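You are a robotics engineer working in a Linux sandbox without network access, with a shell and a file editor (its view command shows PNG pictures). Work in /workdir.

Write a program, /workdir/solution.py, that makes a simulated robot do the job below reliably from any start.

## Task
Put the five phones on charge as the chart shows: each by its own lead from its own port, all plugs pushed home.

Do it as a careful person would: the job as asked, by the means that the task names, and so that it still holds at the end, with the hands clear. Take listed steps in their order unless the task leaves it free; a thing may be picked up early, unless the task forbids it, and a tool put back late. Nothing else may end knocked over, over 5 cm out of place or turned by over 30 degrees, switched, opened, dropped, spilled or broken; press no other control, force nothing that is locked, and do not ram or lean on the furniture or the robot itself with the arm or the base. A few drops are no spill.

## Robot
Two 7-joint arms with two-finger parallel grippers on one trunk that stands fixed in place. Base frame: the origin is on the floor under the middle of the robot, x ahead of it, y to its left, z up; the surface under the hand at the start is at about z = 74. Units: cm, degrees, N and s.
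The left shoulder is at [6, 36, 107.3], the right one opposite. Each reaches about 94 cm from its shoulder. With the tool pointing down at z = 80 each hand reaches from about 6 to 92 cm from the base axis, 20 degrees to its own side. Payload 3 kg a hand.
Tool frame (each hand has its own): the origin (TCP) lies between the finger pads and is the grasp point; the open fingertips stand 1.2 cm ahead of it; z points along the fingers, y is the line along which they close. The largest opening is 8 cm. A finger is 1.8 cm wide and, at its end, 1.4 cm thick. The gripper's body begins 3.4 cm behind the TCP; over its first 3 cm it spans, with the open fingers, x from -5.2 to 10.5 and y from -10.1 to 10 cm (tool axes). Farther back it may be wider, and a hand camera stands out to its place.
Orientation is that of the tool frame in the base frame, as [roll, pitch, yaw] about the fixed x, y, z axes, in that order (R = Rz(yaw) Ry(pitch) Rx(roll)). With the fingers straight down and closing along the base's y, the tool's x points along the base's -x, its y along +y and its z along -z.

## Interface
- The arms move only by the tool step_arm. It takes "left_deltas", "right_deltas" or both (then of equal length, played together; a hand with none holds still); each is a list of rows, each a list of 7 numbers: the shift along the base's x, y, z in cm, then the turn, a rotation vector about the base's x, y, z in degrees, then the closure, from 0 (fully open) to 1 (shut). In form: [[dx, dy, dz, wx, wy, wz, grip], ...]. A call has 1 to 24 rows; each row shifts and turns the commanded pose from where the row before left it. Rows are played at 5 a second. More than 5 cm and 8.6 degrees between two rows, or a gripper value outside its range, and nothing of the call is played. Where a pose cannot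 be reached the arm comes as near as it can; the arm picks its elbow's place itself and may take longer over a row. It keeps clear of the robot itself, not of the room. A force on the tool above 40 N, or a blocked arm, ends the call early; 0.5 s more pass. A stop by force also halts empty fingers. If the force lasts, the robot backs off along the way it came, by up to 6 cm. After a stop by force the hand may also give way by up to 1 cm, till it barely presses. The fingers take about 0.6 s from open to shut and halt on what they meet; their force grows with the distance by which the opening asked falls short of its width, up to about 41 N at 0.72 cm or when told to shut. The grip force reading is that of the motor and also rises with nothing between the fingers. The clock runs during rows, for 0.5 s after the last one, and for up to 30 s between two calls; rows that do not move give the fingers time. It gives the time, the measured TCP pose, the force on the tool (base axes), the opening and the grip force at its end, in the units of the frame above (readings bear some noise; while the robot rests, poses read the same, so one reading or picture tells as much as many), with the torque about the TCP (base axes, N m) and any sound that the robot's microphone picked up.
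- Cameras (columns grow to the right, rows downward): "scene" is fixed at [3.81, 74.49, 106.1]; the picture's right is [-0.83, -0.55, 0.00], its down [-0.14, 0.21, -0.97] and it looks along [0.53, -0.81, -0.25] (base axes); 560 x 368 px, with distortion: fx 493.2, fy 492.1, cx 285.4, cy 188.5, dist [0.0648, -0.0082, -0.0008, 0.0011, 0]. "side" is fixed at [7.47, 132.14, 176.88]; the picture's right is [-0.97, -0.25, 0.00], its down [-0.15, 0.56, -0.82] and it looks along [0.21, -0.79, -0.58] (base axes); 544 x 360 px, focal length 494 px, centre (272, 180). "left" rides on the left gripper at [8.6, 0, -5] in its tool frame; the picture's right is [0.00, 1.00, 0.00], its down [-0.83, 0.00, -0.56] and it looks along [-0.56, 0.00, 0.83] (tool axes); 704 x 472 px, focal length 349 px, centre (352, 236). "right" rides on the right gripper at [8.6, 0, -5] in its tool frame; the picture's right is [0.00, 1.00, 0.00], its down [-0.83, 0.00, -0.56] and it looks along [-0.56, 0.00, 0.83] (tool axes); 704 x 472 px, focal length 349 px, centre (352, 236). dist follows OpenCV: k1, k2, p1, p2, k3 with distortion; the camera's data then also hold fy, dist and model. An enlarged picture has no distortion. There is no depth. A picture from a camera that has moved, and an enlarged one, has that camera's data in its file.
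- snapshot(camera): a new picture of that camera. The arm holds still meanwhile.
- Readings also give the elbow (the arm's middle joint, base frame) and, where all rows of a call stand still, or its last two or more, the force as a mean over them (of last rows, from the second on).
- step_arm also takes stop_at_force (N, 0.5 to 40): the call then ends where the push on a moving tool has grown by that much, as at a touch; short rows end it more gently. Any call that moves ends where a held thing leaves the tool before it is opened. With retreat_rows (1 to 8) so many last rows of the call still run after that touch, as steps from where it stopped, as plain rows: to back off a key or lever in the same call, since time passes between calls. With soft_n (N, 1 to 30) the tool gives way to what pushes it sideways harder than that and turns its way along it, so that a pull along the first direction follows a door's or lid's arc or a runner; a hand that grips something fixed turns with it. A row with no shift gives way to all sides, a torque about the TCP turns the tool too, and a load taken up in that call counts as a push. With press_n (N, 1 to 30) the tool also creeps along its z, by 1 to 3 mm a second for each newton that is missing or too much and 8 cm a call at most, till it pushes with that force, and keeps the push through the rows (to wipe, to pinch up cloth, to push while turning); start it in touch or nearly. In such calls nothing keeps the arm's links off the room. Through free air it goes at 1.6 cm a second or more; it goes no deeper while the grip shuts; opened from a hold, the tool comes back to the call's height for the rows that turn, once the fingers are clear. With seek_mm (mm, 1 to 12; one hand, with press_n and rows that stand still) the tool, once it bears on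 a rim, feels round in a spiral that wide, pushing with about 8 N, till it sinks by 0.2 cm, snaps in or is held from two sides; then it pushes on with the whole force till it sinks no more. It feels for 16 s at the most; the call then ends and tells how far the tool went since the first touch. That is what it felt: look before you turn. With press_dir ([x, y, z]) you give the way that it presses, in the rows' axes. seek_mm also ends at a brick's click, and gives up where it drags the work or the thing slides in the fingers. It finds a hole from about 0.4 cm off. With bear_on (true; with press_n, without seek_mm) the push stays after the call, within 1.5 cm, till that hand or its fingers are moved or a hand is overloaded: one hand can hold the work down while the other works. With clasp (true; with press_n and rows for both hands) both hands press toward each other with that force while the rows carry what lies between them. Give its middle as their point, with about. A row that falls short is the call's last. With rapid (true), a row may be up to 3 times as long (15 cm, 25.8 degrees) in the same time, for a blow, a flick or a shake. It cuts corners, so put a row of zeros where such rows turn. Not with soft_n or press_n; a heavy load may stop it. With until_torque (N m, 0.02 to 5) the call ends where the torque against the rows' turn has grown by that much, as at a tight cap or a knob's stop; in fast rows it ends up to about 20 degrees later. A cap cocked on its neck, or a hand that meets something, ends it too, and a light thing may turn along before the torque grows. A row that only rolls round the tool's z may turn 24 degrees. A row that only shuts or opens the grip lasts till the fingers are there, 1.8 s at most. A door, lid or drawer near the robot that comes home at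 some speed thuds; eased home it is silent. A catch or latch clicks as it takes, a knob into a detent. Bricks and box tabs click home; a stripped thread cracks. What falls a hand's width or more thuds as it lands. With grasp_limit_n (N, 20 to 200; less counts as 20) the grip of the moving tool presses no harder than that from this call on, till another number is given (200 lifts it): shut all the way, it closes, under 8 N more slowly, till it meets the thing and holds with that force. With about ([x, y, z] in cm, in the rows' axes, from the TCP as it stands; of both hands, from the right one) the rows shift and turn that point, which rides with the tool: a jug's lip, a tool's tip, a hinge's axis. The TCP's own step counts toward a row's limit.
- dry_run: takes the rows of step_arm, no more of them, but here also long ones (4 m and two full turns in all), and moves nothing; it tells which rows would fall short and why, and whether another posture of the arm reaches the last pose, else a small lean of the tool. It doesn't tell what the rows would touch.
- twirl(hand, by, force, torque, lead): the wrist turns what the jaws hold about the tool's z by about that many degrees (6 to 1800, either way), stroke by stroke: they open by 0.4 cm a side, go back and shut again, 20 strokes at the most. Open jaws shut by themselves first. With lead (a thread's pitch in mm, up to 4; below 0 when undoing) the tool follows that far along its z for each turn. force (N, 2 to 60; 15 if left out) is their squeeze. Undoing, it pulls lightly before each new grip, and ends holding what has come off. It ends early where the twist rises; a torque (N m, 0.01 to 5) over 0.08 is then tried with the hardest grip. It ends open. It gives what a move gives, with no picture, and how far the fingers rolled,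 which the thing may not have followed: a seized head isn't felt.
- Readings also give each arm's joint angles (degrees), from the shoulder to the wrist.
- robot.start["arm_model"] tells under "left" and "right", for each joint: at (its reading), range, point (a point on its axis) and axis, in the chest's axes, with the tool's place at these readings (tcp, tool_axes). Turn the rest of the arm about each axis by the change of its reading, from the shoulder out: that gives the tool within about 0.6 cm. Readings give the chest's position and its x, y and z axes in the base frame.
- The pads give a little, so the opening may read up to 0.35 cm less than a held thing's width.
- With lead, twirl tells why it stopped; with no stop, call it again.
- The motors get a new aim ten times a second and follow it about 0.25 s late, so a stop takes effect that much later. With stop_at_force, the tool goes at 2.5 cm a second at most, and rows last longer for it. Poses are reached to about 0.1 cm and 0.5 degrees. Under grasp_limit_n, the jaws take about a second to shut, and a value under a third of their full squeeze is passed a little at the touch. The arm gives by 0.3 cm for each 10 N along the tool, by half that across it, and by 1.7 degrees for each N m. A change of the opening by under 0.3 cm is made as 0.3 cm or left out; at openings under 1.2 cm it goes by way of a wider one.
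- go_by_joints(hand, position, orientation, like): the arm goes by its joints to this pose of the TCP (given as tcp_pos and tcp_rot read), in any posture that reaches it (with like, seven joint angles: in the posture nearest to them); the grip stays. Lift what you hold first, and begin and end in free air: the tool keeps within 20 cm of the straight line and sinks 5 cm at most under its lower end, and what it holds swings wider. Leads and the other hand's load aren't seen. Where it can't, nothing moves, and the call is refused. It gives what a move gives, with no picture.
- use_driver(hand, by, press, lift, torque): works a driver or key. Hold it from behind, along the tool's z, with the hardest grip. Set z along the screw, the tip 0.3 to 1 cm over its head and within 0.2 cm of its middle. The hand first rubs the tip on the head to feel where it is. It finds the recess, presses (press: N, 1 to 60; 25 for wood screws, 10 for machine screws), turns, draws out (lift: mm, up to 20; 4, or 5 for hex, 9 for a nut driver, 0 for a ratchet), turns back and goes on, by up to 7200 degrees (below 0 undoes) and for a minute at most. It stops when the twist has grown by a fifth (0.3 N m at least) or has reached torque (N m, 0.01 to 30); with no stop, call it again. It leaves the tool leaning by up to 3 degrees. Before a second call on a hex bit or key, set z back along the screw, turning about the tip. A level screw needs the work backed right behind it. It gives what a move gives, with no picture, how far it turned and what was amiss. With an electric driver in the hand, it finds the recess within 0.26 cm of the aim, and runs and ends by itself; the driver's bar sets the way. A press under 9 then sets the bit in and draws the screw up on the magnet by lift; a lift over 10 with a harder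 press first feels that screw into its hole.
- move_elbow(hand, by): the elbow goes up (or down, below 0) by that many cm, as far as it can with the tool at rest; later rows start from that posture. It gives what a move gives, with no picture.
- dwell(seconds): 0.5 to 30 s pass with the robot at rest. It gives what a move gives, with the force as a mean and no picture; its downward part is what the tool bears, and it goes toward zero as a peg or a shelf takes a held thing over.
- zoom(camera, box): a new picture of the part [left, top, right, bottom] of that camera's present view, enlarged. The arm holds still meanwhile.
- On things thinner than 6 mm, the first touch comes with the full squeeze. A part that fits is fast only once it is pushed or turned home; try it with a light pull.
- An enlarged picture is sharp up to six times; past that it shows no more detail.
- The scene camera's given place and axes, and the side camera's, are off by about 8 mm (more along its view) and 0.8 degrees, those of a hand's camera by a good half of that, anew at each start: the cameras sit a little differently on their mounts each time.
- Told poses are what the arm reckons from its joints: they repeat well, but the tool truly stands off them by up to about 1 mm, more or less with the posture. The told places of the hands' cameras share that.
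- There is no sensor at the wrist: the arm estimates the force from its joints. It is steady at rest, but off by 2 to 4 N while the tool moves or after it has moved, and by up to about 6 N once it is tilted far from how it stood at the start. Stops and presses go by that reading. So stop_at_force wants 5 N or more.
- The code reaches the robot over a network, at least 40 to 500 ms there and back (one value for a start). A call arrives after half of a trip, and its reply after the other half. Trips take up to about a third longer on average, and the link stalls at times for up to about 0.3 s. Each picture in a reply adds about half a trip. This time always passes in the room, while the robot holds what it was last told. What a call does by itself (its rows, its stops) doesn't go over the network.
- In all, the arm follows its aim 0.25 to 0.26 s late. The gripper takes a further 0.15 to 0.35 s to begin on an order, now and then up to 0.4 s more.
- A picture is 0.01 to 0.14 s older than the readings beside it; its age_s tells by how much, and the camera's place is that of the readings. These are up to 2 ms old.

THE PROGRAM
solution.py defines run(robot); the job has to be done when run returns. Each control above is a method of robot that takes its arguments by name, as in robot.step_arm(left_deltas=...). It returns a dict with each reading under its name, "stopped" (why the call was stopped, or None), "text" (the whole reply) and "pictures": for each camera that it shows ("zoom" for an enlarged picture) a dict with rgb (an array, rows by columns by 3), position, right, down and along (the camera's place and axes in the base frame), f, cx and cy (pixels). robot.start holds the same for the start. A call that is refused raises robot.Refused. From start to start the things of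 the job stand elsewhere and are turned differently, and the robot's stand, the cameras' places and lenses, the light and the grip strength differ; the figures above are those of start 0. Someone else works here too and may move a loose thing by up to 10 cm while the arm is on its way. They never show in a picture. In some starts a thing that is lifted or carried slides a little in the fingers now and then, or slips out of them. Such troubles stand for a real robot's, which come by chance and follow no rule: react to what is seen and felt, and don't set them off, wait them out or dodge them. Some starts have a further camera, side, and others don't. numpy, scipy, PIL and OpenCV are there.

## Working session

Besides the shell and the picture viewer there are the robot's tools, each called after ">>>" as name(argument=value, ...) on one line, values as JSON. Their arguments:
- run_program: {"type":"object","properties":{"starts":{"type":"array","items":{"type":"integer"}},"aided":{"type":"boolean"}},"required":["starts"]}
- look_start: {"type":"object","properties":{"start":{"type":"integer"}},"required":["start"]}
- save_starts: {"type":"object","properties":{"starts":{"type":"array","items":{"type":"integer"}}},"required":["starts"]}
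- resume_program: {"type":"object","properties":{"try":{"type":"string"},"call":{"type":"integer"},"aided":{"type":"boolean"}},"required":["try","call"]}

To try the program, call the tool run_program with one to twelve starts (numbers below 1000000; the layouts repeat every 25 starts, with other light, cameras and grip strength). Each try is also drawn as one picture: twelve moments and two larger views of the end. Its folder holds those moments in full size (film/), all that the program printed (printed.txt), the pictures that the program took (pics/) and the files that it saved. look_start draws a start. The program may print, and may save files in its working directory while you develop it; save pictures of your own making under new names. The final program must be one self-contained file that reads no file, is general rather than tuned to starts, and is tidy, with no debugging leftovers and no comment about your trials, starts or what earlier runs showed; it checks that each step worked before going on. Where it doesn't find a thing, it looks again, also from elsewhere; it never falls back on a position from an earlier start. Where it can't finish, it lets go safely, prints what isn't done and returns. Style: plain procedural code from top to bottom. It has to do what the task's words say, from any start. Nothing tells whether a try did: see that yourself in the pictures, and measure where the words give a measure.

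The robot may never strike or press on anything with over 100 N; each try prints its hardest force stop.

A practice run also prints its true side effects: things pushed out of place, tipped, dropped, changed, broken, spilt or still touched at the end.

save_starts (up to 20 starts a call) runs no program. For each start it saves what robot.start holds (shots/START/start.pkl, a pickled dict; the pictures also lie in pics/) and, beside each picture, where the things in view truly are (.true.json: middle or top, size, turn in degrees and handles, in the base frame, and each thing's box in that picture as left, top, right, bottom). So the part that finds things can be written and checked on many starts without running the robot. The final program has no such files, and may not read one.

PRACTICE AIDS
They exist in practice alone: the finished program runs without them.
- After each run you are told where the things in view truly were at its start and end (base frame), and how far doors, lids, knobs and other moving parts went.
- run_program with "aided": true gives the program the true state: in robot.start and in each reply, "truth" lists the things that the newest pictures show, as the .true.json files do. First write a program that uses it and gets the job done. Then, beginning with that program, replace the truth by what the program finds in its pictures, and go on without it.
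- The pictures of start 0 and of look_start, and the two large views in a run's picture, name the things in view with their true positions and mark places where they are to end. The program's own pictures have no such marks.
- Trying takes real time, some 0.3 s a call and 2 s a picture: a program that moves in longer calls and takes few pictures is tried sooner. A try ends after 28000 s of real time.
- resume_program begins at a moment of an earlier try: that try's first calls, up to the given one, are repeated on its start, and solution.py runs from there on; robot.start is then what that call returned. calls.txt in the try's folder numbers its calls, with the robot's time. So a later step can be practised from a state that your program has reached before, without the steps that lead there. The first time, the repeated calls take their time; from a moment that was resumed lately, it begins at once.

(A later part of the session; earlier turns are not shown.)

View /workdir/view/b.png

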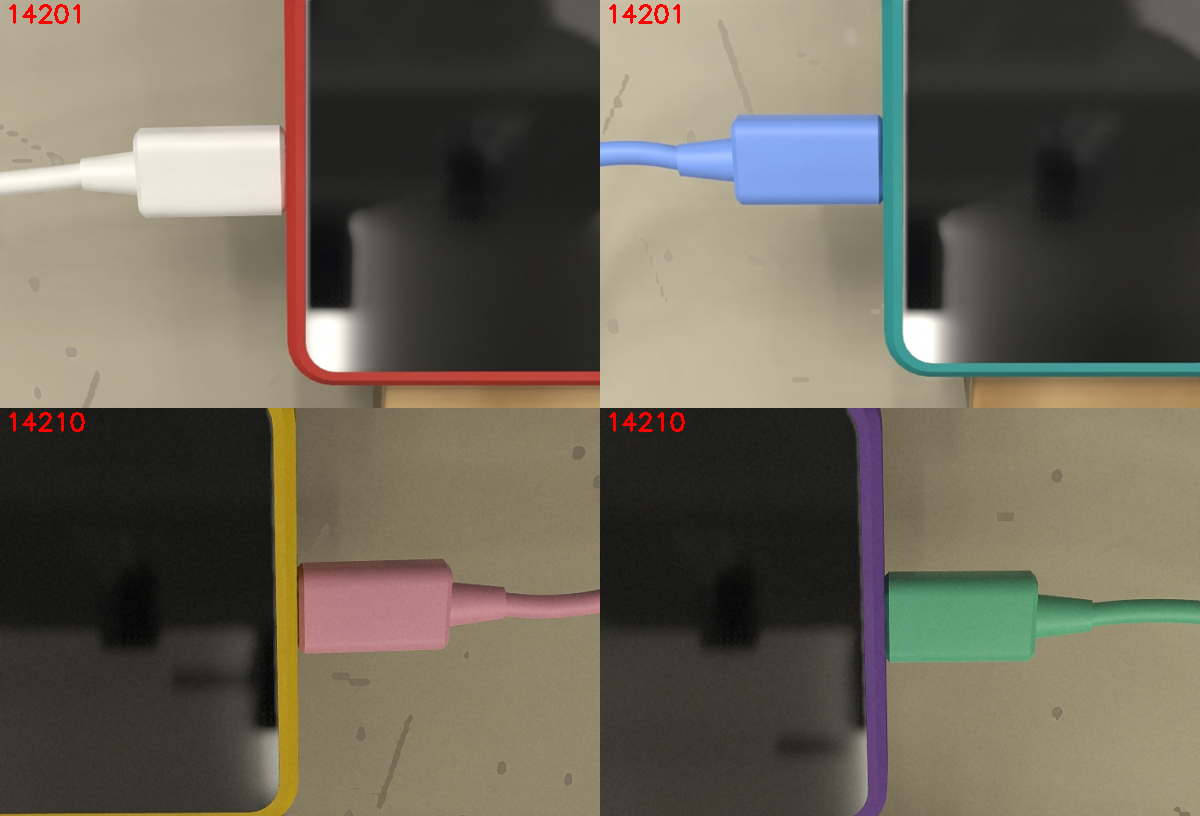

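View /workdir/runs/056_start14224/film.png

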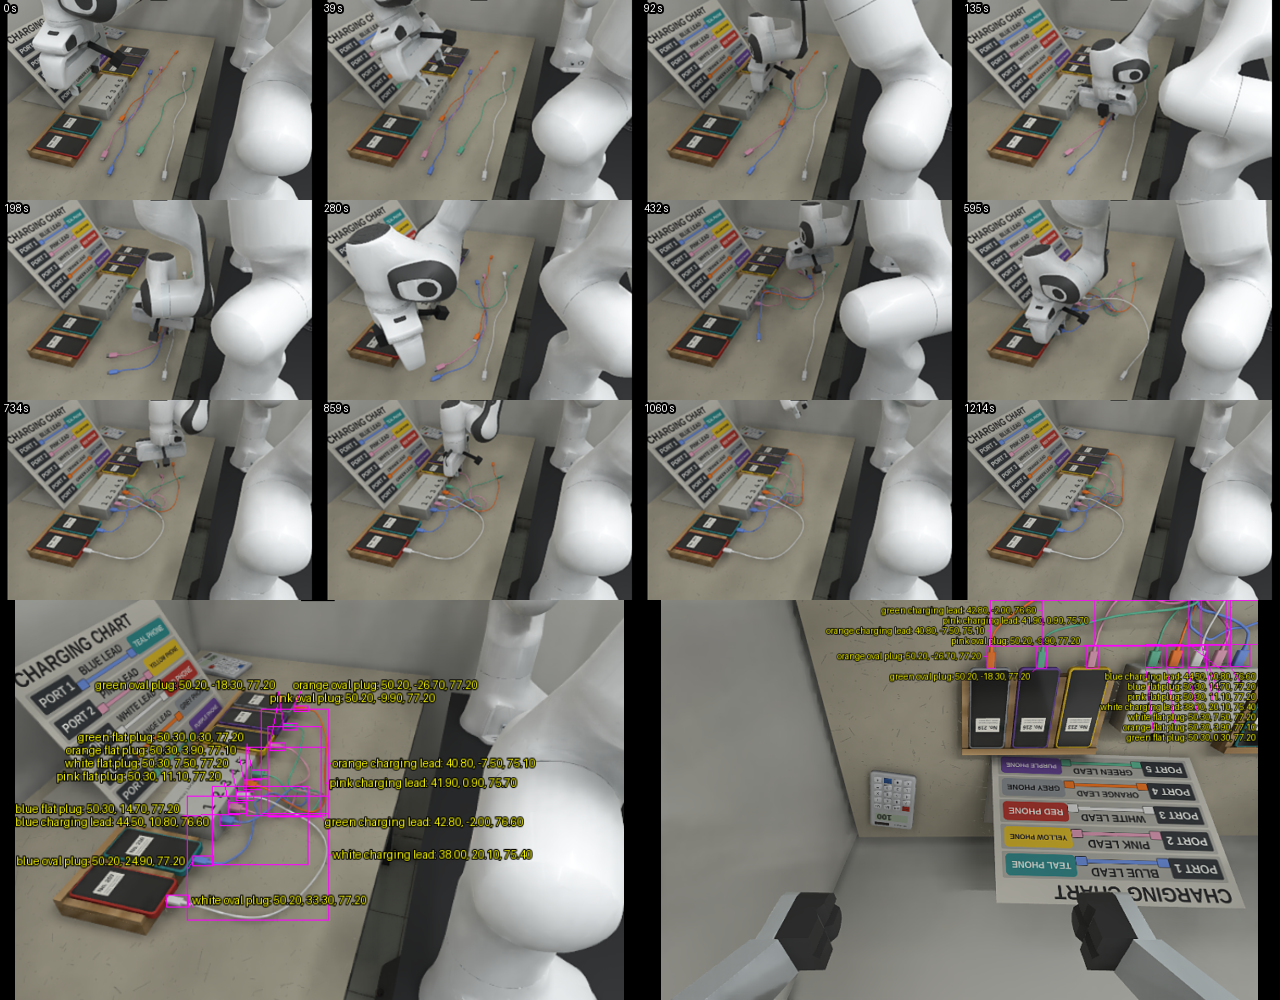

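>>> run_program(starts=[14303,14329,14356,14382,14408,14434,14461,14487,14514,14546,14570,14598], aided=false)

```text
start 14303: the program ran to its end; ended at 551 s after 381 calls; force stops 0; side effects: none; picture: runs/057_start14303/film.png
truly, at the start (base frame, cm): blue charging lead middle [42.9, 13.5, 74.3]; blue flat plug middle [42.2, -12.5, 74.4], turned -178.0 degrees; blue oval plug middle [41.9, 39.2, 74.4], turned 11.0 degrees; pink charging lead middle [53.1, 0.3, 74.2]; pink flat plug middle [55.7, 26.4, 74.4], turned -5.0 degrees; pink oval plug middle [50.7, -25.8, 74.4], turned 175.0 degrees; white charging lead middle [39.5, 13.7, 74.2]; white flat plug middle [34.6, -12.2, 74.4], turned 169.0 degrees; white oval plug middle [45.1, 39.3, 74.4], turned -13.0 degrees; orange charging lead middle [50.0, 6.6, 74.2]; orange flat plug middle [51.0, 32.9, 74.4], turned -2.0 degrees; orange oval plug middle [49.1, -19.5, 74.4], turned 178.0 degrees; green charging lead middle [32.4, -3.3, 74.2]; green flat plug middle [31.2, 22.9, 74.4], turned 3.0 degrees; green oval plug middle [33.8, -29.5, 74.4], turned -177.0 degrees; grey cased phone middle [63.8, -26.7, 77.2], turned -90.0 degrees
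truly, at the end (base frame, cm): blue charging lead middle [43.2, 17.4, 75.3]; blue flat plug middle [55.3, 14.7, 77.2], turned -90.0 degrees; blue oval plug middle [55.2, 24.9, 77.2], turned -90.0 degrees; pink charging lead middle [42.6, 1.2, 75.1]; pink flat plug middle [55.3, 11.1, 77.2], turned -90.0 degrees; pink oval plug middle [55.2, -10.0, 77.2], turned -90.0 degrees; white charging lead middle [43.3, 18.4, 75.5]; white flat plug middle [55.3, 7.5, 77.2], turned -90.0 degrees; white oval plug middle [55.2, 33.3, 77.2], turned -90.0 degrees; orange charging lead middle [44.3, -9.8, 75.1]; orange flat plug middle [55.3, 3.9, 77.2], turned -90.0 degrees; orange oval plug middle [55.2, -26.7, 77.2], turned -90.0 degrees; green charging lead middle [44.7, -3.3, 75.9]; green flat plug middle [55.3, 0.3, 77.2], turned -90.0 degrees; green oval plug middle [55.2, -18.3, 77.2], turned -90.0 degrees

start 14329: the program ran to its end; ended at 615 s after 383 calls; force stops 1, the hardest at 40 N; side effects: none; picture: runs/057_start14329/film.png
truly, at the start (base frame, cm): blue charging lead middle [51.9, 8.5, 74.2]; blue flat plug middle [50.0, -17.7, 74.6], turned 178.0 degrees; blue oval plug middle [54.3, 34.6, 74.4], turned -5.0 degrees; pink charging lead middle [55.3, -13.2, 74.2]; pink flat plug middle [51.6, 12.8, 74.5], turned 5.0 degrees; pink oval plug middle [59.2, -39.0, 74.4], turned -172.0 degrees; white charging lead middle [47.5, -9.3, 74.2]; white flat plug middle [53.5, -34.8, 74.4], turned -167.0 degrees; white oval plug middle [41.6, 16.3, 74.4], turned 13.0 degrees; orange charging lead middle [55.1, 0.5, 74.3]; orange flat plug middle [61.0, 25.9, 74.4], turned -12.0 degrees; orange oval plug middle [50.3, -24.9, 74.5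], turned 174.0 degrees; green charging lead middle [38.4, -3.2, 74.2]; green flat plug middle [39.7, 23.1, 74.4], turned -3.0 degrees; green oval plug middle [37.3, -29.4, 74.4], turned 177.0 degrees; red cased phone middle [68.8, 28.3, 77.2], turned -90.0 degrees
truly, at the end (base frame, cm): blue charging lead middle [47.7, 13.5, 75.2]; blue flat plug middle [60.3, 9.7, 77.2], turned -90.0 degrees; blue oval plug middle [60.2, 19.9, 77.2], turned -90.0 degrees; pink charging lead middle [48.0, -7.0, 75.0]; pink flat plug middle [60.3, 6.1, 77.2], turned -90.0 degrees; pink oval plug middle [60.2, -14.9, 77.2], turned -90.0 degrees; white charging lead middle [49.0, 12.2, 75.4]; white flat plug middle [60.3, 2.5, 77.2], turned -90.0 degrees; white oval plug middle [60.2, 28.3, 77.2], turned -90.0 degrees; orange charging lead middle [50.3, -13.0, 75.5]; orange flat plug middle [60.3, -1.1, 77.2], turned -90.0 degrees; orange oval plug middle [60.2, -31.6, 77.2], turned -90.0 degrees; green charging lead middle [51.4, -7.0, 75.9]; green flat plug middle [60.3, -4.7, 77.2], turned -90.0 degrees; green oval plug middle [60.2, -23.3, 77.2], turned -90.0 degrees

start 14356: the program ran to its end; ended at 445 s after 306 calls; force stops 0; side effects: none; picture: runs/057_start14356/film.png
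truly, at the start (base frame, cm): blue charging lead middle [42.7, 2.9, 74.3]; blue flat plug middle [45.9, -22.8, 74.5], turned 178.0 degrees; blue oval plug middle [40.0, 28.8, 74.4], turned 6.0 degrees; pink charging lead middle [47.1, -7.0, 74.2]; pink flat plug middle [50.8, 19.0, 74.4], turned -7.0 degrees; pink oval plug middle [43.7, -32.9, 74.4], turned 174.0 degrees; white charging lead middle [45.3, 10.0, 74.3]; white flat plug middle [50.4, -15.6, 74.4], turned -176.0 degrees; white oval plug middle [39.8, 35.6, 74.4], turned 12.0 degrees; orange charging lead middle [44.7, -0.4, 74.3]; orange flat plug middle [51.1, 25.1, 74.4], turned -14.0 degrees; orange oval plug middle [38.4, -25.8, 74.5], turned 168.0 degrees; green charging lead middle [38.2, -17.7, 74.2]; green flat plug middle [31.5, 7.7, 74.4], turned 15.0 degrees; green oval plug middle [45.1, -43.0, 74.4], turned -165.0 degrees; purple cased phone middle [63.8, -23.3, 77.2], turned -90.0 degrees
truly, at the end (base frame, cm): blue charging lead middle [44.0, 9.1, 75.6]; blue flat plug middle [55.3, 9.7, 77.2], turned -90.0 degrees; blue oval plug middle [55.2, 19.9, 77.2], turned -90.0 degrees; pink charging lead middle [44.4, -4.5, 75.1]; pink flat plug middle [55.3, 6.1, 77.2], turned -90.0 degrees; pink oval plug middle [55.2, -14.9, 77.2], turned -90.0 degrees; white charging lead middle [44.1, 12.3, 75.3]; white flat plug middle [55.3, 2.5, 77.2], turned -90.0 degrees; white oval plug middle [55.2, 28.3, 77.2], turned -90.0 degrees; orange charging lead middle [45.5, -12.7, 75.7]; orange flat plug middle [55.3, -1.1, 77.2], turned -90.0 degrees; orange oval plug middle [55.2, -31.7, 77.2], turned -90.0 degrees; green charging lead middle [43.3, -11.0, 75.4]; green flat plug middle [55.3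, -4.7, 77.2], turned -90.0 degrees; green oval plug middle [55.2, -23.3, 77.2], turned -90.0 degrees

start 14382: the program ran to its end; ended at 691 s after 378 calls; force stops 0; side effects: none; picture: runs/057_start14382/film.png
truly, at the start (base frame, cm): blue charging lead middle [57.8, -7.9, 74.2]; blue flat plug middle [59.2, -34.2, 74.4], turned -177.0 degrees; blue oval plug middle [56.4, 18.2, 74.4], turned 3.0 degrees; pink charging lead middle [55.2, -15.8, 74.3]; pink flat plug middle [58.2, 10.3, 74.5], turned -11.0 degrees; pink oval plug middle [53.6, -41.9, 74.4], turned 177.0 degrees; white charging lead middle [46.3, 0.3, 74.2]; white flat plug middle [43.4, -25.8, 74.4], turned 174.0 degrees; white oval plug middle [49.4, 26.3, 74.4], turned -7.0 degrees; orange charging lead middle [47.1, -7.1, 74.2]; orange flat plug middle [46.3, 19.1, 74.4], turned 2.0 degrees; orange oval plug middle [48.0, -33.3, 74.4], turned -178.0 degrees; green charging lead middle [47.7, -7.8, 74.2]; green flat plug middle [52.0, 18.1, 74.4], turned -9.0 degrees; green oval plug middle [43.7, -33.7, 74.4], turned 171.0 degrees; teal cased phone middle [73.8, 9.9, 77.2], turned -90.0 degrees
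truly, at the end (base frame, cm): blue charging lead middle [54.5, 0.4, 75.5]; blue flat plug middle [65.3, -0.3, 77.2], turned -90.0 degrees; blue oval plug middle [65.2, 9.9, 77.2], turned -90.0 degrees; pink charging lead middle [52.5, -15.5, 75.1]; pink flat plug middle [65.3, -3.9, 77.2], turned -90.0 degrees; pink oval plug middle [65.2, -24.9, 77.2], turned -90.0 degrees; white charging lead middle [53.6, 3.2, 75.4]; white flat plug middle [65.3, -7.5, 77.2], turned -90.0 degrees; white oval plug middle [65.2, 18.3, 77.2], turned -90.0 degrees; orange charging lead middle [55.6, -22.6, 75.9]; orange flat plug middle [65.3, -11.1, 77.2], turned -90.0 degrees; orange oval plug middle [65.2, -41.7, 77.2], turned -90.0 degrees; green charging lead middle [53.4, -20.4, 75.4]; green flat plug middle [65.3, -14.7, 77.2], turned -90.0 degrees; green oval plug middle [65.2, -33.2, 77.2], turned -90.0 degrees

start 14408: the program ran to its end; ended at 661 s after 401 calls; force stops 0; side effects: none; picture: runs/057_start14408/film.png
truly, at the start (base frame, cm): blue charging lead middle [51.6, 16.7, 74.3]; blue flat plug middle [50.1, -9.5, 74.4], turned 176.0 degrees; blue oval plug middle [53.9, 42.7, 74.4], turned -4.0 degrees; pink charging lead middle [56.1, 6.4, 74.2]; pink flat plug middle [51.1, 32.2, 74.5], turned 12.0 degrees; pink oval plug middle [60.6, -19.4, 74.4], turned -170.0 degrees; white charging lead middle [39.3, 15.6, 74.2]; white flat plug middle [39.8, -10.7, 74.4], turned -179.0 degrees; white oval plug middle [38.9, 41.8, 74.4], turned 1.0 degrees; orange charging lead middle [51.0, 16.1, 74.2]; orange flat plug middle [45.1, 41.4, 74.4], turned 10.0 degrees; orange oval plug middle [56.3, -9.3, 74.4], turned -175.0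 degrees; green charging lead middle [35.1, 1.7, 74.2]; green flat plug middle [35.4, 28.0, 74.4], turned 0.0 degrees; green oval plug middle [35.0, -24.5, 74.4], turned 180.0 degrees; purple cased phone middle [68.8, -13.3, 77.2], turned -90.0 degrees
truly, at the end (base frame, cm): blue charging lead middle [51.8, 18.3, 75.8]; blue flat plug middle [60.3, 19.7, 77.2], turned -90.0 degrees; blue oval plug middle [60.2, 29.9, 77.2], turned -90.0 degrees; pink charging lead middle [48.0, 2.8, 75.1]; pink flat plug middle [60.3, 16.1, 77.2], turned -90.0 degrees; pink oval plug middle [60.2, -4.9, 77.2], turned -90.0 degrees; white charging lead middle [48.5, 23.2, 75.3]; white flat plug middle [60.3, 12.5, 77.2], turned -90.0 degrees; white oval plug middle [60.2, 38.3, 77.2], turned -90.0 degrees; orange charging lead middle [51.3, -2.1, 75.4]; orange flat plug middle [60.3, 8.9, 77.2], turned -90.0 degrees; orange oval plug middle [60.2, -21.7, 77.2], turned -90.0 degrees; green charging lead middle [49.0, 0.6, 75.6]; green flat plug middle [60.3, 5.3, 77.2], turned -90.0 degrees; green oval plug middle [60.2, -13.3, 77.2], turned -90.0 degrees

start 14434: the program ran to its end; ended at 671 s after 459 calls; force stops 0; side effects: none; picture: runs/057_start14434/film.png
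truly, at the start (base frame, cm): blue charging lead middle [55.3, 13.5, 74.3]; blue flat plug middle [52.0, -12.5, 74.4], turned 173.0 degrees; blue oval plug middle [58.4, 39.3, 74.4], turned -6.0 degrees; pink charging lead middle [55.8, 5.3, 74.2]; pink flat plug middle [55.9, 31.6, 74.4], turned 0.0 degrees; pink oval plug middle [55.5, -20.8, 74.4], turned 179.0 degrees; white charging lead middle [46.6, -1.1, 74.3]; white flat plug middle [47.6, -27.2, 74.4], turned -175.0 degrees; white oval plug middle [44.4, 24.8, 74.4], turned 3.0 degrees; orange charging lead middle [49.7, 6.8, 74.3]; orange flat plug middle [49.7, 32.7, 74.4], turned -6.0 degrees; orange oval plug middle [49.6, -19.2, 74.4], turned 178.0 degrees; green charging lead middle [49.1, 15.5, 74.2]; green flat plug middle [54.6, 41.2, 74.4], turned -12.0 degrees; green oval plug middle [43.9, -10.0, 74.4], turned 174.0 degrees; red cased phone middle [73.8, 38.3, 77.2], turned -90.0 degrees
truly, at the end (base frame, cm): blue charging lead middle [59.1, 20.3, 75.2]; blue flat plug middle [65.3, 19.7, 77.2], turned -90.0 degrees; blue oval plug middle [65.2, 29.9, 77.2], turned -90.0 degrees; pink charging lead middle [52.6, 5.3, 75.1]; pink flat plug middle [65.3, 16.1, 77.2], turned -90.0 degrees; pink oval plug middle [65.2, -4.9, 77.2], turned -90.0 degrees; white charging lead middle [53.0, 24.8, 75.2]; white flat plug middle [65.3, 12.5, 77.2], turned -90.0 degrees; white oval plug middle [65.2, 38.2, 77.1], turned -90.0 degrees; orange charging lead middle [57.2, -1.4, 76.1]; orange flat plug middle [65.3, 8.9, 77.2], turned -90.0 degrees; orange oval plug middle [65.2, -21.7, 77.2], turned -90.0 degrees; green charging lead middle [56.0, 1.5, 75.4]; green flat plug middle [65.3, 5.3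, 77.2], turned -90.0 degrees; green oval plug middle [65.2, -13.3, 77.2], turned -90.0 degrees
Not done: the oval plug of the white lead does not show as home in its socket.

start 14461: the program ran to its end; ended at 646 s after 391 calls; force stops 0; side effects: none; picture: runs/057_start14461/film.png
truly, at the start (base frame, cm): blue charging lead middle [61.1, 12.6, 74.3]; blue flat plug middle [58.7, -12.5, 74.5], turned 154.0 degrees; blue oval plug middle [58.5, 38.4, 74.4], turned 1.0 degrees; pink charging lead middle [61.2, -4.6, 74.2]; pink flat plug middle [56.5, 21.0, 74.4], turned 8.0 degrees; pink oval plug middle [65.1, -30.2, 74.4], turned -173.0 degrees; white charging lead middle [50.7, 16.0, 74.3]; white flat plug middle [47.2, -10.1, 74.4], turned 173.0 degrees; white oval plug middle [53.8, 41.9, 74.4], turned -7.0 degrees; orange charging lead middle [50.1, 10.2, 74.2]; orange flat plug middle [49.7, 36.0, 74.4], turned -6.0 degrees; orange oval plug middle [50.6, -15.7, 74.4], turned -180.0 degrees; green charging lead middle [40.9, -6.0, 74.2]; green flat plug middle [41.6, 20.3, 74.4], turned -1.0 degrees; green oval plug middle [40.4, -32.2, 74.4], turned 179.0 degrees; red cased phone middle [73.8, 33.3, 77.2], turned -90.0 degrees
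truly, at the end (base frame, cm): blue charging lead middle [61.0, 17.6, 75.3]; blue flat plug middle [65.3, 14.7, 77.2], turned -90.0 degrees; blue oval plug middle [65.2, 24.9, 77.2], turned -90.0 degrees; pink charging lead middle [52.8, -1.2, 75.0]; pink flat plug middle [65.3, 11.1, 77.2], turned -90.0 degrees; pink oval plug middle [65.2, -9.9, 77.2], turned -90.0 degrees; white charging lead middle [53.2, 19.9, 75.1]; white flat plug middle [65.3, 7.5, 77.2], turned -90.0 degrees; white oval plug middle [65.2, 33.3, 77.2], turned -90.0 degrees; orange charging lead middle [57.2, -6.5, 76.0]; orange flat plug middle [65.3, 3.9, 77.2], turned -90.0 degrees; orange oval plug middle [65.2, -26.6, 77.2], turned -90.0 degrees; green charging lead middle [55.4, -4.1, 75.5]; green flat plug middle [65.3, 0.3, 77.2], turned -90.0 degrees; green oval plug middle [65.2, -18.2, 77.2], turned -90.0 degrees

start 14487: the program ran to its end; ended at 686 s after 471 calls; force stops 1, the hardest at 40 N; side effects: none; picture: runs/057_start14487/film.png
truly, at the start (base frame, cm): blue charging lead middle [59.0, -5.7, 74.2]; blue flat plug middle [59.2, -32.0, 74.4], turned -180.0 degrees; blue oval plug middle [58.9, 20.4, 74.4], turned 0.0 degrees; pink charging lead middle [53.2, -6.4, 74.3]; pink flat plug middle [53.7, 19.9, 74.4], turned -2.0 degrees; pink oval plug middle [53.2, -32.6, 74.5], turned 179.0 degrees; white charging lead middle [39.9, -1.2, 74.5]; white flat plug middle [38.4, -26.4, 74.8], turned 151.0 degrees; white oval plug middle [37.4, 24.8, 74.5], turned 4.0 degrees; orange charging lead middle [55.2, -15.4, 74.3]; orange flat plug middle [60.5, 10.3, 74.5], turned -16.0 degrees; orange oval plug middle [50.5, -41.2, 74.4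], turned 169.0 degrees; green charging lead middle [39.2, -9.7, 74.3]; green flat plug middle [36.4, 16.3, 74.6], turned 13.0 degrees; green oval plug middle [40.9, -35.6, 74.4], turned -173.0 degrees; red cased phone middle [68.8, 23.3, 77.2], turned -90.0 degrees
truly, at the end (base frame, cm): blue charging lead middle [49.4, 5.5, 75.4]; blue flat plug middle [60.3, 4.7, 77.2], turned -90.0 degrees; blue oval plug middle [60.2, 15.0, 77.2], turned -90.0 degrees; pink charging lead middle [47.6, -8.6, 75.2]; pink flat plug middle [60.3, 1.1, 77.2], turned -90.0 degrees; pink oval plug middle [60.2, -19.9, 77.2], turned -90.0 degrees; white charging lead middle [48.6, 8.0, 75.4]; white flat plug middle [60.3, -2.5, 77.2], turned -90.0 degrees; white oval plug middle [60.2, 23.4, 77.2], turned -90.0 degrees; orange charging lead middle [50.6, -17.8, 75.3]; orange flat plug middle [60.3, -6.1, 77.2], turned -90.0 degrees; orange oval plug middle [60.2, -36.7, 77.2], turned -90.0 degrees; green charging lead middle [49.0, -14.6, 75.5]; green flat plug middle [60.3, -9.7, 77.2], turned -90.0 degrees; green oval plug middle [60.2, -28.4, 77.2], turned -90.0 degrees

start 14514: the program ran to its end; ended at 575 s after 412 calls; force stops 0; side effects: none; picture: runs/057_start14514/film.png
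truly, at the start (base frame, cm): blue charging lead middle [52.7, -3.3, 74.2]; blue flat plug middle [48.9, -29.2, 74.4], turned 172.0 degrees; blue oval plug middle [56.2, 22.6, 74.4], turned -8.0 degrees; pink charging lead middle [49.3, 9.2, 74.3]; pink flat plug middle [45.1, 34.8, 74.4], turned 12.0 degrees; pink oval plug middle [57.1, -15.6, 74.4], turned -158.0 degrees; white charging lead middle [41.3, 11.4, 74.3]; white flat plug middle [42.5, -14.8, 74.5], turned 179.0 degrees; white oval plug middle [40.4, 37.6, 74.4], turned 2.0 degrees; orange charging lead middle [42.1, -2.2, 74.2]; orange flat plug middle [43.4, 24.0, 74.4], turned -3.0 degrees; orange oval plug middle [41.0, -28.2, 74.4], turned 178.0 degrees; green charging lead middle [37.1, -3.9, 74.2]; green flat plug middle [36.7, 22.4, 74.4], turned 1.0 degrees; green oval plug middle [37.6, -30.1, 74.4], turned -179.0 degrees; grey cased phone middle [68.8, -26.7, 77.2], turned -90.0 degrees
truly, at the end (base frame, cm): blue charging lead middle [48.8, 15.2, 75.3]; blue flat plug middle [60.3, 14.7, 77.2], turned -90.0 degrees; blue oval plug middle [60.2, 24.9, 77.2], turned -90.0 degrees; pink charging lead middle [50.1, -1.7, 75.1]; pink flat plug middle [60.3, 11.1, 77.2], turned -90.0 degrees; pink oval plug middle [60.2, -9.9, 77.2], turned -90.0 degrees; white charging lead middle [49.3, 16.7, 75.5]; white flat plug middle [60.3, 7.5, 77.2], turned -90.0 degrees; white oval plug middle [60.2, 33.3, 77.1], turned -90.0 degrees; orange charging lead middle [50.6, -7.3, 75.8]; orange flat plug middle [60.3, 3.9, 77.2], turned -90.0 degrees; orange oval plug middle [60.2, -26.6, 77.2], turned -90.0 degrees; green charging lead middle [49.6, -5.8, 75.3]; green flat plug middle [60.3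, 0.3, 77.2], turned -90.0 degrees; green oval plug middle [60.2, -18.3, 77.2], turned -90.0 degrees

start 14546: the program ran to its end; ended at 1285 s after 828 calls; force stops 5, the hardest at 40 N; side effects: none; picture: runs/057_start14546/film.png
truly, at the start (base frame, cm): blue charging lead middle [61.9, 7.4, 74.3]; blue flat plug middle [57.6, -18.5, 74.5], turned 168.0 degrees; blue oval plug middle [65.4, 33.4, 74.4], turned -7.0 degrees; pink charging lead middle [69.5, -12.0, 74.2]; pink flat plug middle [68.5, 14.3, 74.4], turned 2.0 degrees; pink oval plug middle [70.5, -38.2, 74.4], turned -178.0 degrees; white charging lead middle [46.3, -3.5, 74.2]; white flat plug middle [45.2, -29.8, 74.4], turned 178.0 degrees; white oval plug middle [47.5, 22.7, 74.4], turned -3.0 degrees; orange charging lead middle [58.6, -7.1, 74.2]; orange flat plug middle [57.3, 19.2, 74.4], turned 4.0 degrees; orange oval plug middle [60.4, -33.2, 74.4], turned -177.0 degrees; green charging lead middle [52.2, -20.3, 74.3]; green flat plug middle [45.6, 5.1, 74.5], turned 16.0 degrees; green oval plug middle [58.2, -45.8, 74.4], turned -167.0 degrees; teal cased phone middle [78.8, 14.9, 77.2], turned -90.0 degrees
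truly, at the end (base frame, cm): blue charging lead middle [58.6, 7.0, 75.2]; blue flat plug middle [70.3, 4.7, 77.2], turned -90.0 degrees; blue oval plug middle [70.2, 14.9, 77.2], turned -90.0 degrees; pink charging lead middle [58.8, -12.2, 75.5]; pink flat plug middle [70.3, 1.1, 77.2], turned -90.0 degrees; pink oval plug middle [70.2, -20.0, 77.2], turned 90.0 degrees; white charging lead middle [58.0, 9.8, 75.4]; white flat plug middle [70.3, -2.5, 77.2], turned -90.0 degrees; white oval plug middle [70.2, 23.2, 77.2], turned -90.0 degrees; orange charging lead middle [62.0, -16.6, 75.7]; orange flat plug middle [70.3, -6.1, 77.2], turned -90.0 degrees; orange oval plug middle [70.2, -36.7, 77.2], turned -90.0 degrees; green charging lead middle [60.8, -13.8, 75.3]; green flat plug middle [70.3, -9.7, 77.2], turned -90.0 degrees; green oval plug middle [70.2, -28.3, 77.2], turned -90.0 degrees

start 14570: the program ran to its end; ended at 705 s after 440 calls; force stops 2, the hardest at 40 N; side effects: none; picture: runs/057_start14570/film.png
truly, at the start (base frame, cm): blue charging lead middle [50.8, 1.7, 74.3]; blue flat plug middle [46.8, -24.2, 74.5], turned 171.0 degrees; blue oval plug middle [54.6, 27.5, 74.4], turned -9.0 degrees; pink charging lead middle [59.4, -8.2, 74.2]; pink flat plug middle [57.4, 18.0, 74.4], turned 4.0 degrees; pink oval plug middle [61.4, -34.4, 74.4], turned -176.0 degrees; white charging lead middle [51.4, 2.0, 74.3]; white flat plug middle [54.3, -23.7, 74.4], turned 179.0 degrees; white oval plug middle [47.3, 27.4, 74.4], turned -3.0 degrees; orange charging lead middle [47.4, -15.6, 74.2]; orange flat plug middle [44.6, 10.5, 74.4], turned 6.0 degrees; orange oval plug middle [50.2, -41.6, 74.4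], turned -174.0 degrees; green charging lead middle [37.3, -13.4, 74.2]; green flat plug middle [35.4, 12.9, 74.4], turned 4.0 degrees; green oval plug middle [39.3, -39.5, 74.4], turned -176.0 degrees; teal cased phone middle [68.8, 19.9, 77.2], turned -90.0 degrees
truly, at the end (base frame, cm): blue charging lead middle [51.6, 8.2, 75.6]; blue flat plug middle [60.3, 9.7, 77.2], turned -90.0 degrees; blue oval plug middle [60.2, 20.0, 77.2], turned -90.0 degrees; pink charging lead middle [52.4, -6.3, 75.0]; pink flat plug middle [60.3, 6.1, 77.2], turned -90.0 degrees; pink oval plug middle [60.2, -14.9, 77.2], turned -90.0 degrees; white charging lead middle [50.4, 11.8, 75.9]; white flat plug middle [60.3, 2.5, 77.2], turned -90.0 degrees; white oval plug middle [60.0, 28.3, 77.1], turned -90.0 degrees; orange charging lead middle [49.1, -15.1, 75.2]; orange flat plug middle [60.3, -1.1, 77.2], turned -90.0 degrees; orange oval plug middle [60.2, -31.7, 77.2], turned -90.0 degrees; green charging lead middle [47.7, -12.5, 75.4]; green flat plug middle [60.3, -4.7, 77.2], turned -90.0 degrees; green oval plug middle [60.2, -23.3, 77.2], turned -90.0 degrees

start 14598: the program ran to its end; ended at 639 s after 442 calls; force stops 0; side effects: none; picture: runs/057_start14598/film.png
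truly, at the start (base frame, cm): blue charging lead middle [47.1, 4.9, 74.2]; blue flat plug middle [47.3, -21.1, 74.4], turned 170.0 degrees; blue oval plug middle [46.5, 30.9, 74.4], turned 1.0 degrees; pink charging lead middle [49.1, 15.0, 74.3]; pink flat plug middle [51.4, 40.8, 74.4], turned -7.0 degrees; pink oval plug middle [44.2, -10.3, 74.4], turned 167.0 degrees; white charging lead middle [30.2, 17.5, 74.2]; white flat plug middle [33.4, -8.6, 74.4], turned -174.0 degrees; white oval plug middle [27.5, 43.6, 74.4], turned 5.0 degrees; orange charging lead middle [34.9, 14.3, 74.2]; orange flat plug middle [32.6, 40.5, 74.4], turned 5.0 degrees; orange oval plug middle [37.4, -11.7, 74.4], turned -175.0 degrees; green charging lead middle [31.3, -4.1, 74.2]; green flat plug middle [27.4, 21.9, 74.4], turned 9.0 degrees; green oval plug middle [35.5, -29.9, 74.4], turned -171.0 degrees; yellow cased phone middle [58.8, -4.9, 77.2], turned -90.0 degrees
truly, at the end (base frame, cm): blue charging lead middle [40.3, 19.9, 75.4]; blue flat plug middle [50.3, 19.7, 77.2], turned -90.0 degrees; blue oval plug middle [50.2, 29.9, 77.2], turned -90.0 degrees; pink charging lead middle [38.0, 7.8, 75.1]; pink flat plug middle [50.3, 16.1, 77.2], turned -90.0 degrees; pink oval plug middle [50.2, -4.9, 77.2], turned -90.0 degrees; white charging lead middle [38.8, 22.5, 75.4]; white flat plug middle [50.3, 12.5, 77.2], turned -90.0 degrees; white oval plug middle [50.2, 38.3, 77.2], turned -90.0 degrees; orange charging lead middle [39.8, -3.2, 75.6]; orange flat plug middle [50.3, 8.9, 77.2], turned -90.0 degrees; orange oval plug middle [50.2, -21.6, 77.2], turned -90.0 degrees; green charging lead middle [39.0, -0.6, 75.4]; green flat plug middle [50.3,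 5.3, 77.2], turned -90.0 degrees; green oval plug middle [50.2, -13.3, 77.2], turned -90.0 degrees
```

```bash
cd /workdir && md5sum solution.py solution_final_v055.py && python3 seats.py runs/057_start14434 runs/057_start14570 && ls -la view/a.png && cat runs/057_start14434/printed.txt && echo ---- && cat runs/057_start14570/printed.txt && cat seats.py
```

```text
cd4f6c98c11ad2eb42a905a0d83381b3  solution.py
cd4f6c98c11ad2eb42a905a0d83381b3  solution_final_v055.py
-rw-r--r-- 1 agent agent 1227743 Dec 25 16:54 view/a.png
Not done: the oval plug of the white lead does not show as home in its socket.
----
import glob,sys,json,numpy as np,cv2
from PIL import Image
rows=[]
for d in sys.argv[1:]:
    fs=sorted(glob.glob(d+'/pics/*_zoom.png'),key=lambda f:int(f.split('/')[-1].split('_')[0]))[-10:]
    ims=[]
    for f in fs:
        im=np.array(Image.open(f).convert('RGB'))
        h,w=im.shape[:2]
        im=cv2.resize(im,(300,int(300*h/w)),interpolation=cv2.INTER_AREA)
        cv2.putText(im,d.split('start')[1]+' '+f.split('/')[-1][:4],(3,14),0,0.45,(255,0,0),1)
        ims.append(cv2.resize(im,(300,204)))
    rows+= [np.hstack(ims[:5]),np.hstack(ims[5:])]
Image.fromarray(np.vstack(rows)).save('view/a.png')
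```

View /workdir/view/a.png

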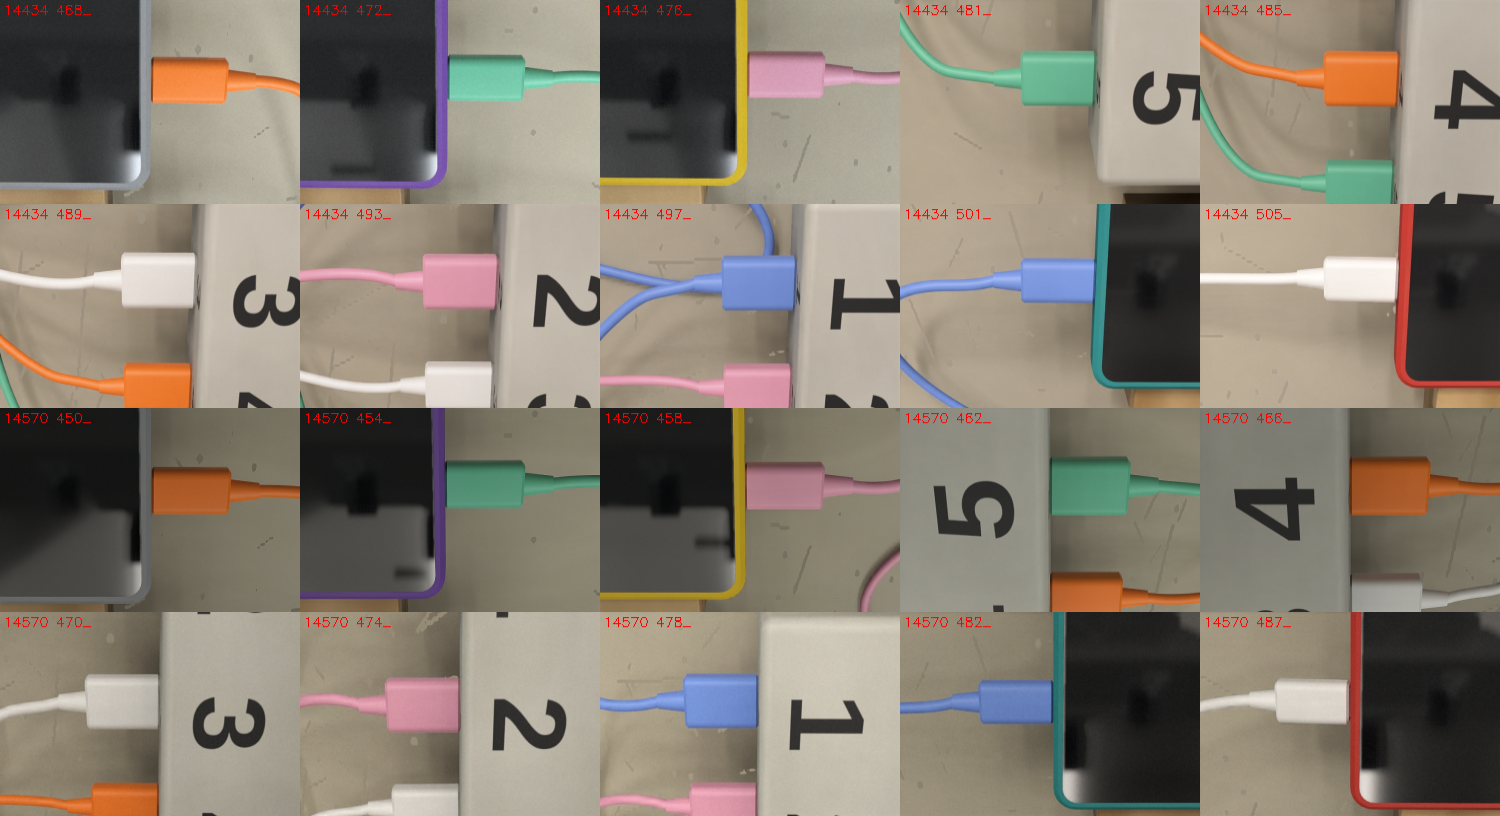

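```bash
cd /workdir && ls runs/057_start14434 runs/057_start14570 && python3 - <<'E'
import glob,numpy as np,cv2
from PIL import Image
ims=[]
for d in ['runs/057_start14434','runs/057_start14570']:
    fs=sorted(glob.glob(d+'/pics/*_zoom.png'),key=lambda f:int(f.split('/')[-1].split('_')[0]))
    row=[]
    for f in fs[-2:]:
        im=np.array(Image.open(f).convert('RGB'))
        print(f,im.shape)
        im=cv2.resize(im,(750,510),interpolation=cv2.INTER_CUBIC)
        cv2.putText(im,f.split('start')[1],(3,18),0,0.6,(255,0,0),1)
        row.append(im)
    ims.append(np.hstack(row))
Image.fromarray(np.vstack(ims)).save('view/b.png')
E
tail -n 60 runs/057_start14434/calls.txt | cut -c1-220
```

```text
runs/057_start14434:
calls.txt
film
film.png
pics
printed.txt
solution.py

runs/057_start14570:
calls.txt
film
film.png
pics
printed.txt
solution.py
runs/057_start14434/pics/501_zoom.png (472, 704, 3)
runs/057_start14434/pics/505_zoom.png (472, 704, 3)
runs/057_start14570/pics/482_zoom.png (472, 704, 3)
runs/057_start14570/pics/487_zoom.png (472, 704, 3)
400 602.8 s zoom
401 603.9 s go_by_joints
402 605.0 s go_by_joints
403 605.8 s step_arm
404 606.1 s zoom
405 607.0 s go_by_joints
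406 610.0 s go_by_joints
407 611.7 s step_arm
408 614.4 s step_arm
409 615.5 s step_arm
410 618.0 s step_arm
411 619.6 s step_arm
412 620.5 s step_arm
413 622.2 s step_arm
414 624.1 s go_by_joints
415 626.2 s go_by_joints
416 626.4 s snapshot
417 626.7 s snapshot
418 629.4 s go_by_joints
419 632.5 s go_by_joints
420 633.4 s step_arm
421 633.5 s zoom
422 634.6 s go_by_joints
423 636.4 s go_by_joints
424 637.3 s step_arm
425 637.5 s zoom
426 638.4 s go_by_joints
427 639.8 s go_by_joints
428 641.4 s step_arm
429 641.6 s zoom
430 644.1 s go_by_joints
431 646.5 s go_by_joints
432 648.1 s step_arm
433 648.3 s zoom
434 649.3 s go_by_joints
435 650.3 s go_by_joints
436 651.2 s step_arm
437 651.4 s zoom
438 652.4 s go_by_joints
439 653.4 s go_by_joints
440 654.3 s step_arm
441 654.5 s zoom
442 655.4 s go_by_joints
443 656.4 s go_by_joints
444 657.3 s step_arm
445 657.5 s zoom
446 658.5 s go_by_joints
447 659.5 s go_by_joints
448 660.4 s step_arm
449 660.5 s zoom
450 661.5 s go_by_joints
451 662.8 s go_by_joints
452 663.7 s step_arm
453 663.9 s zoom
454 664.9 s go_by_joints
455 666.1 s go_by_joints
456 667.0 s step_arm
457 667.2 s zoom
458 670.2 s go_by_joints
459 671.1 s go_by_joints
```

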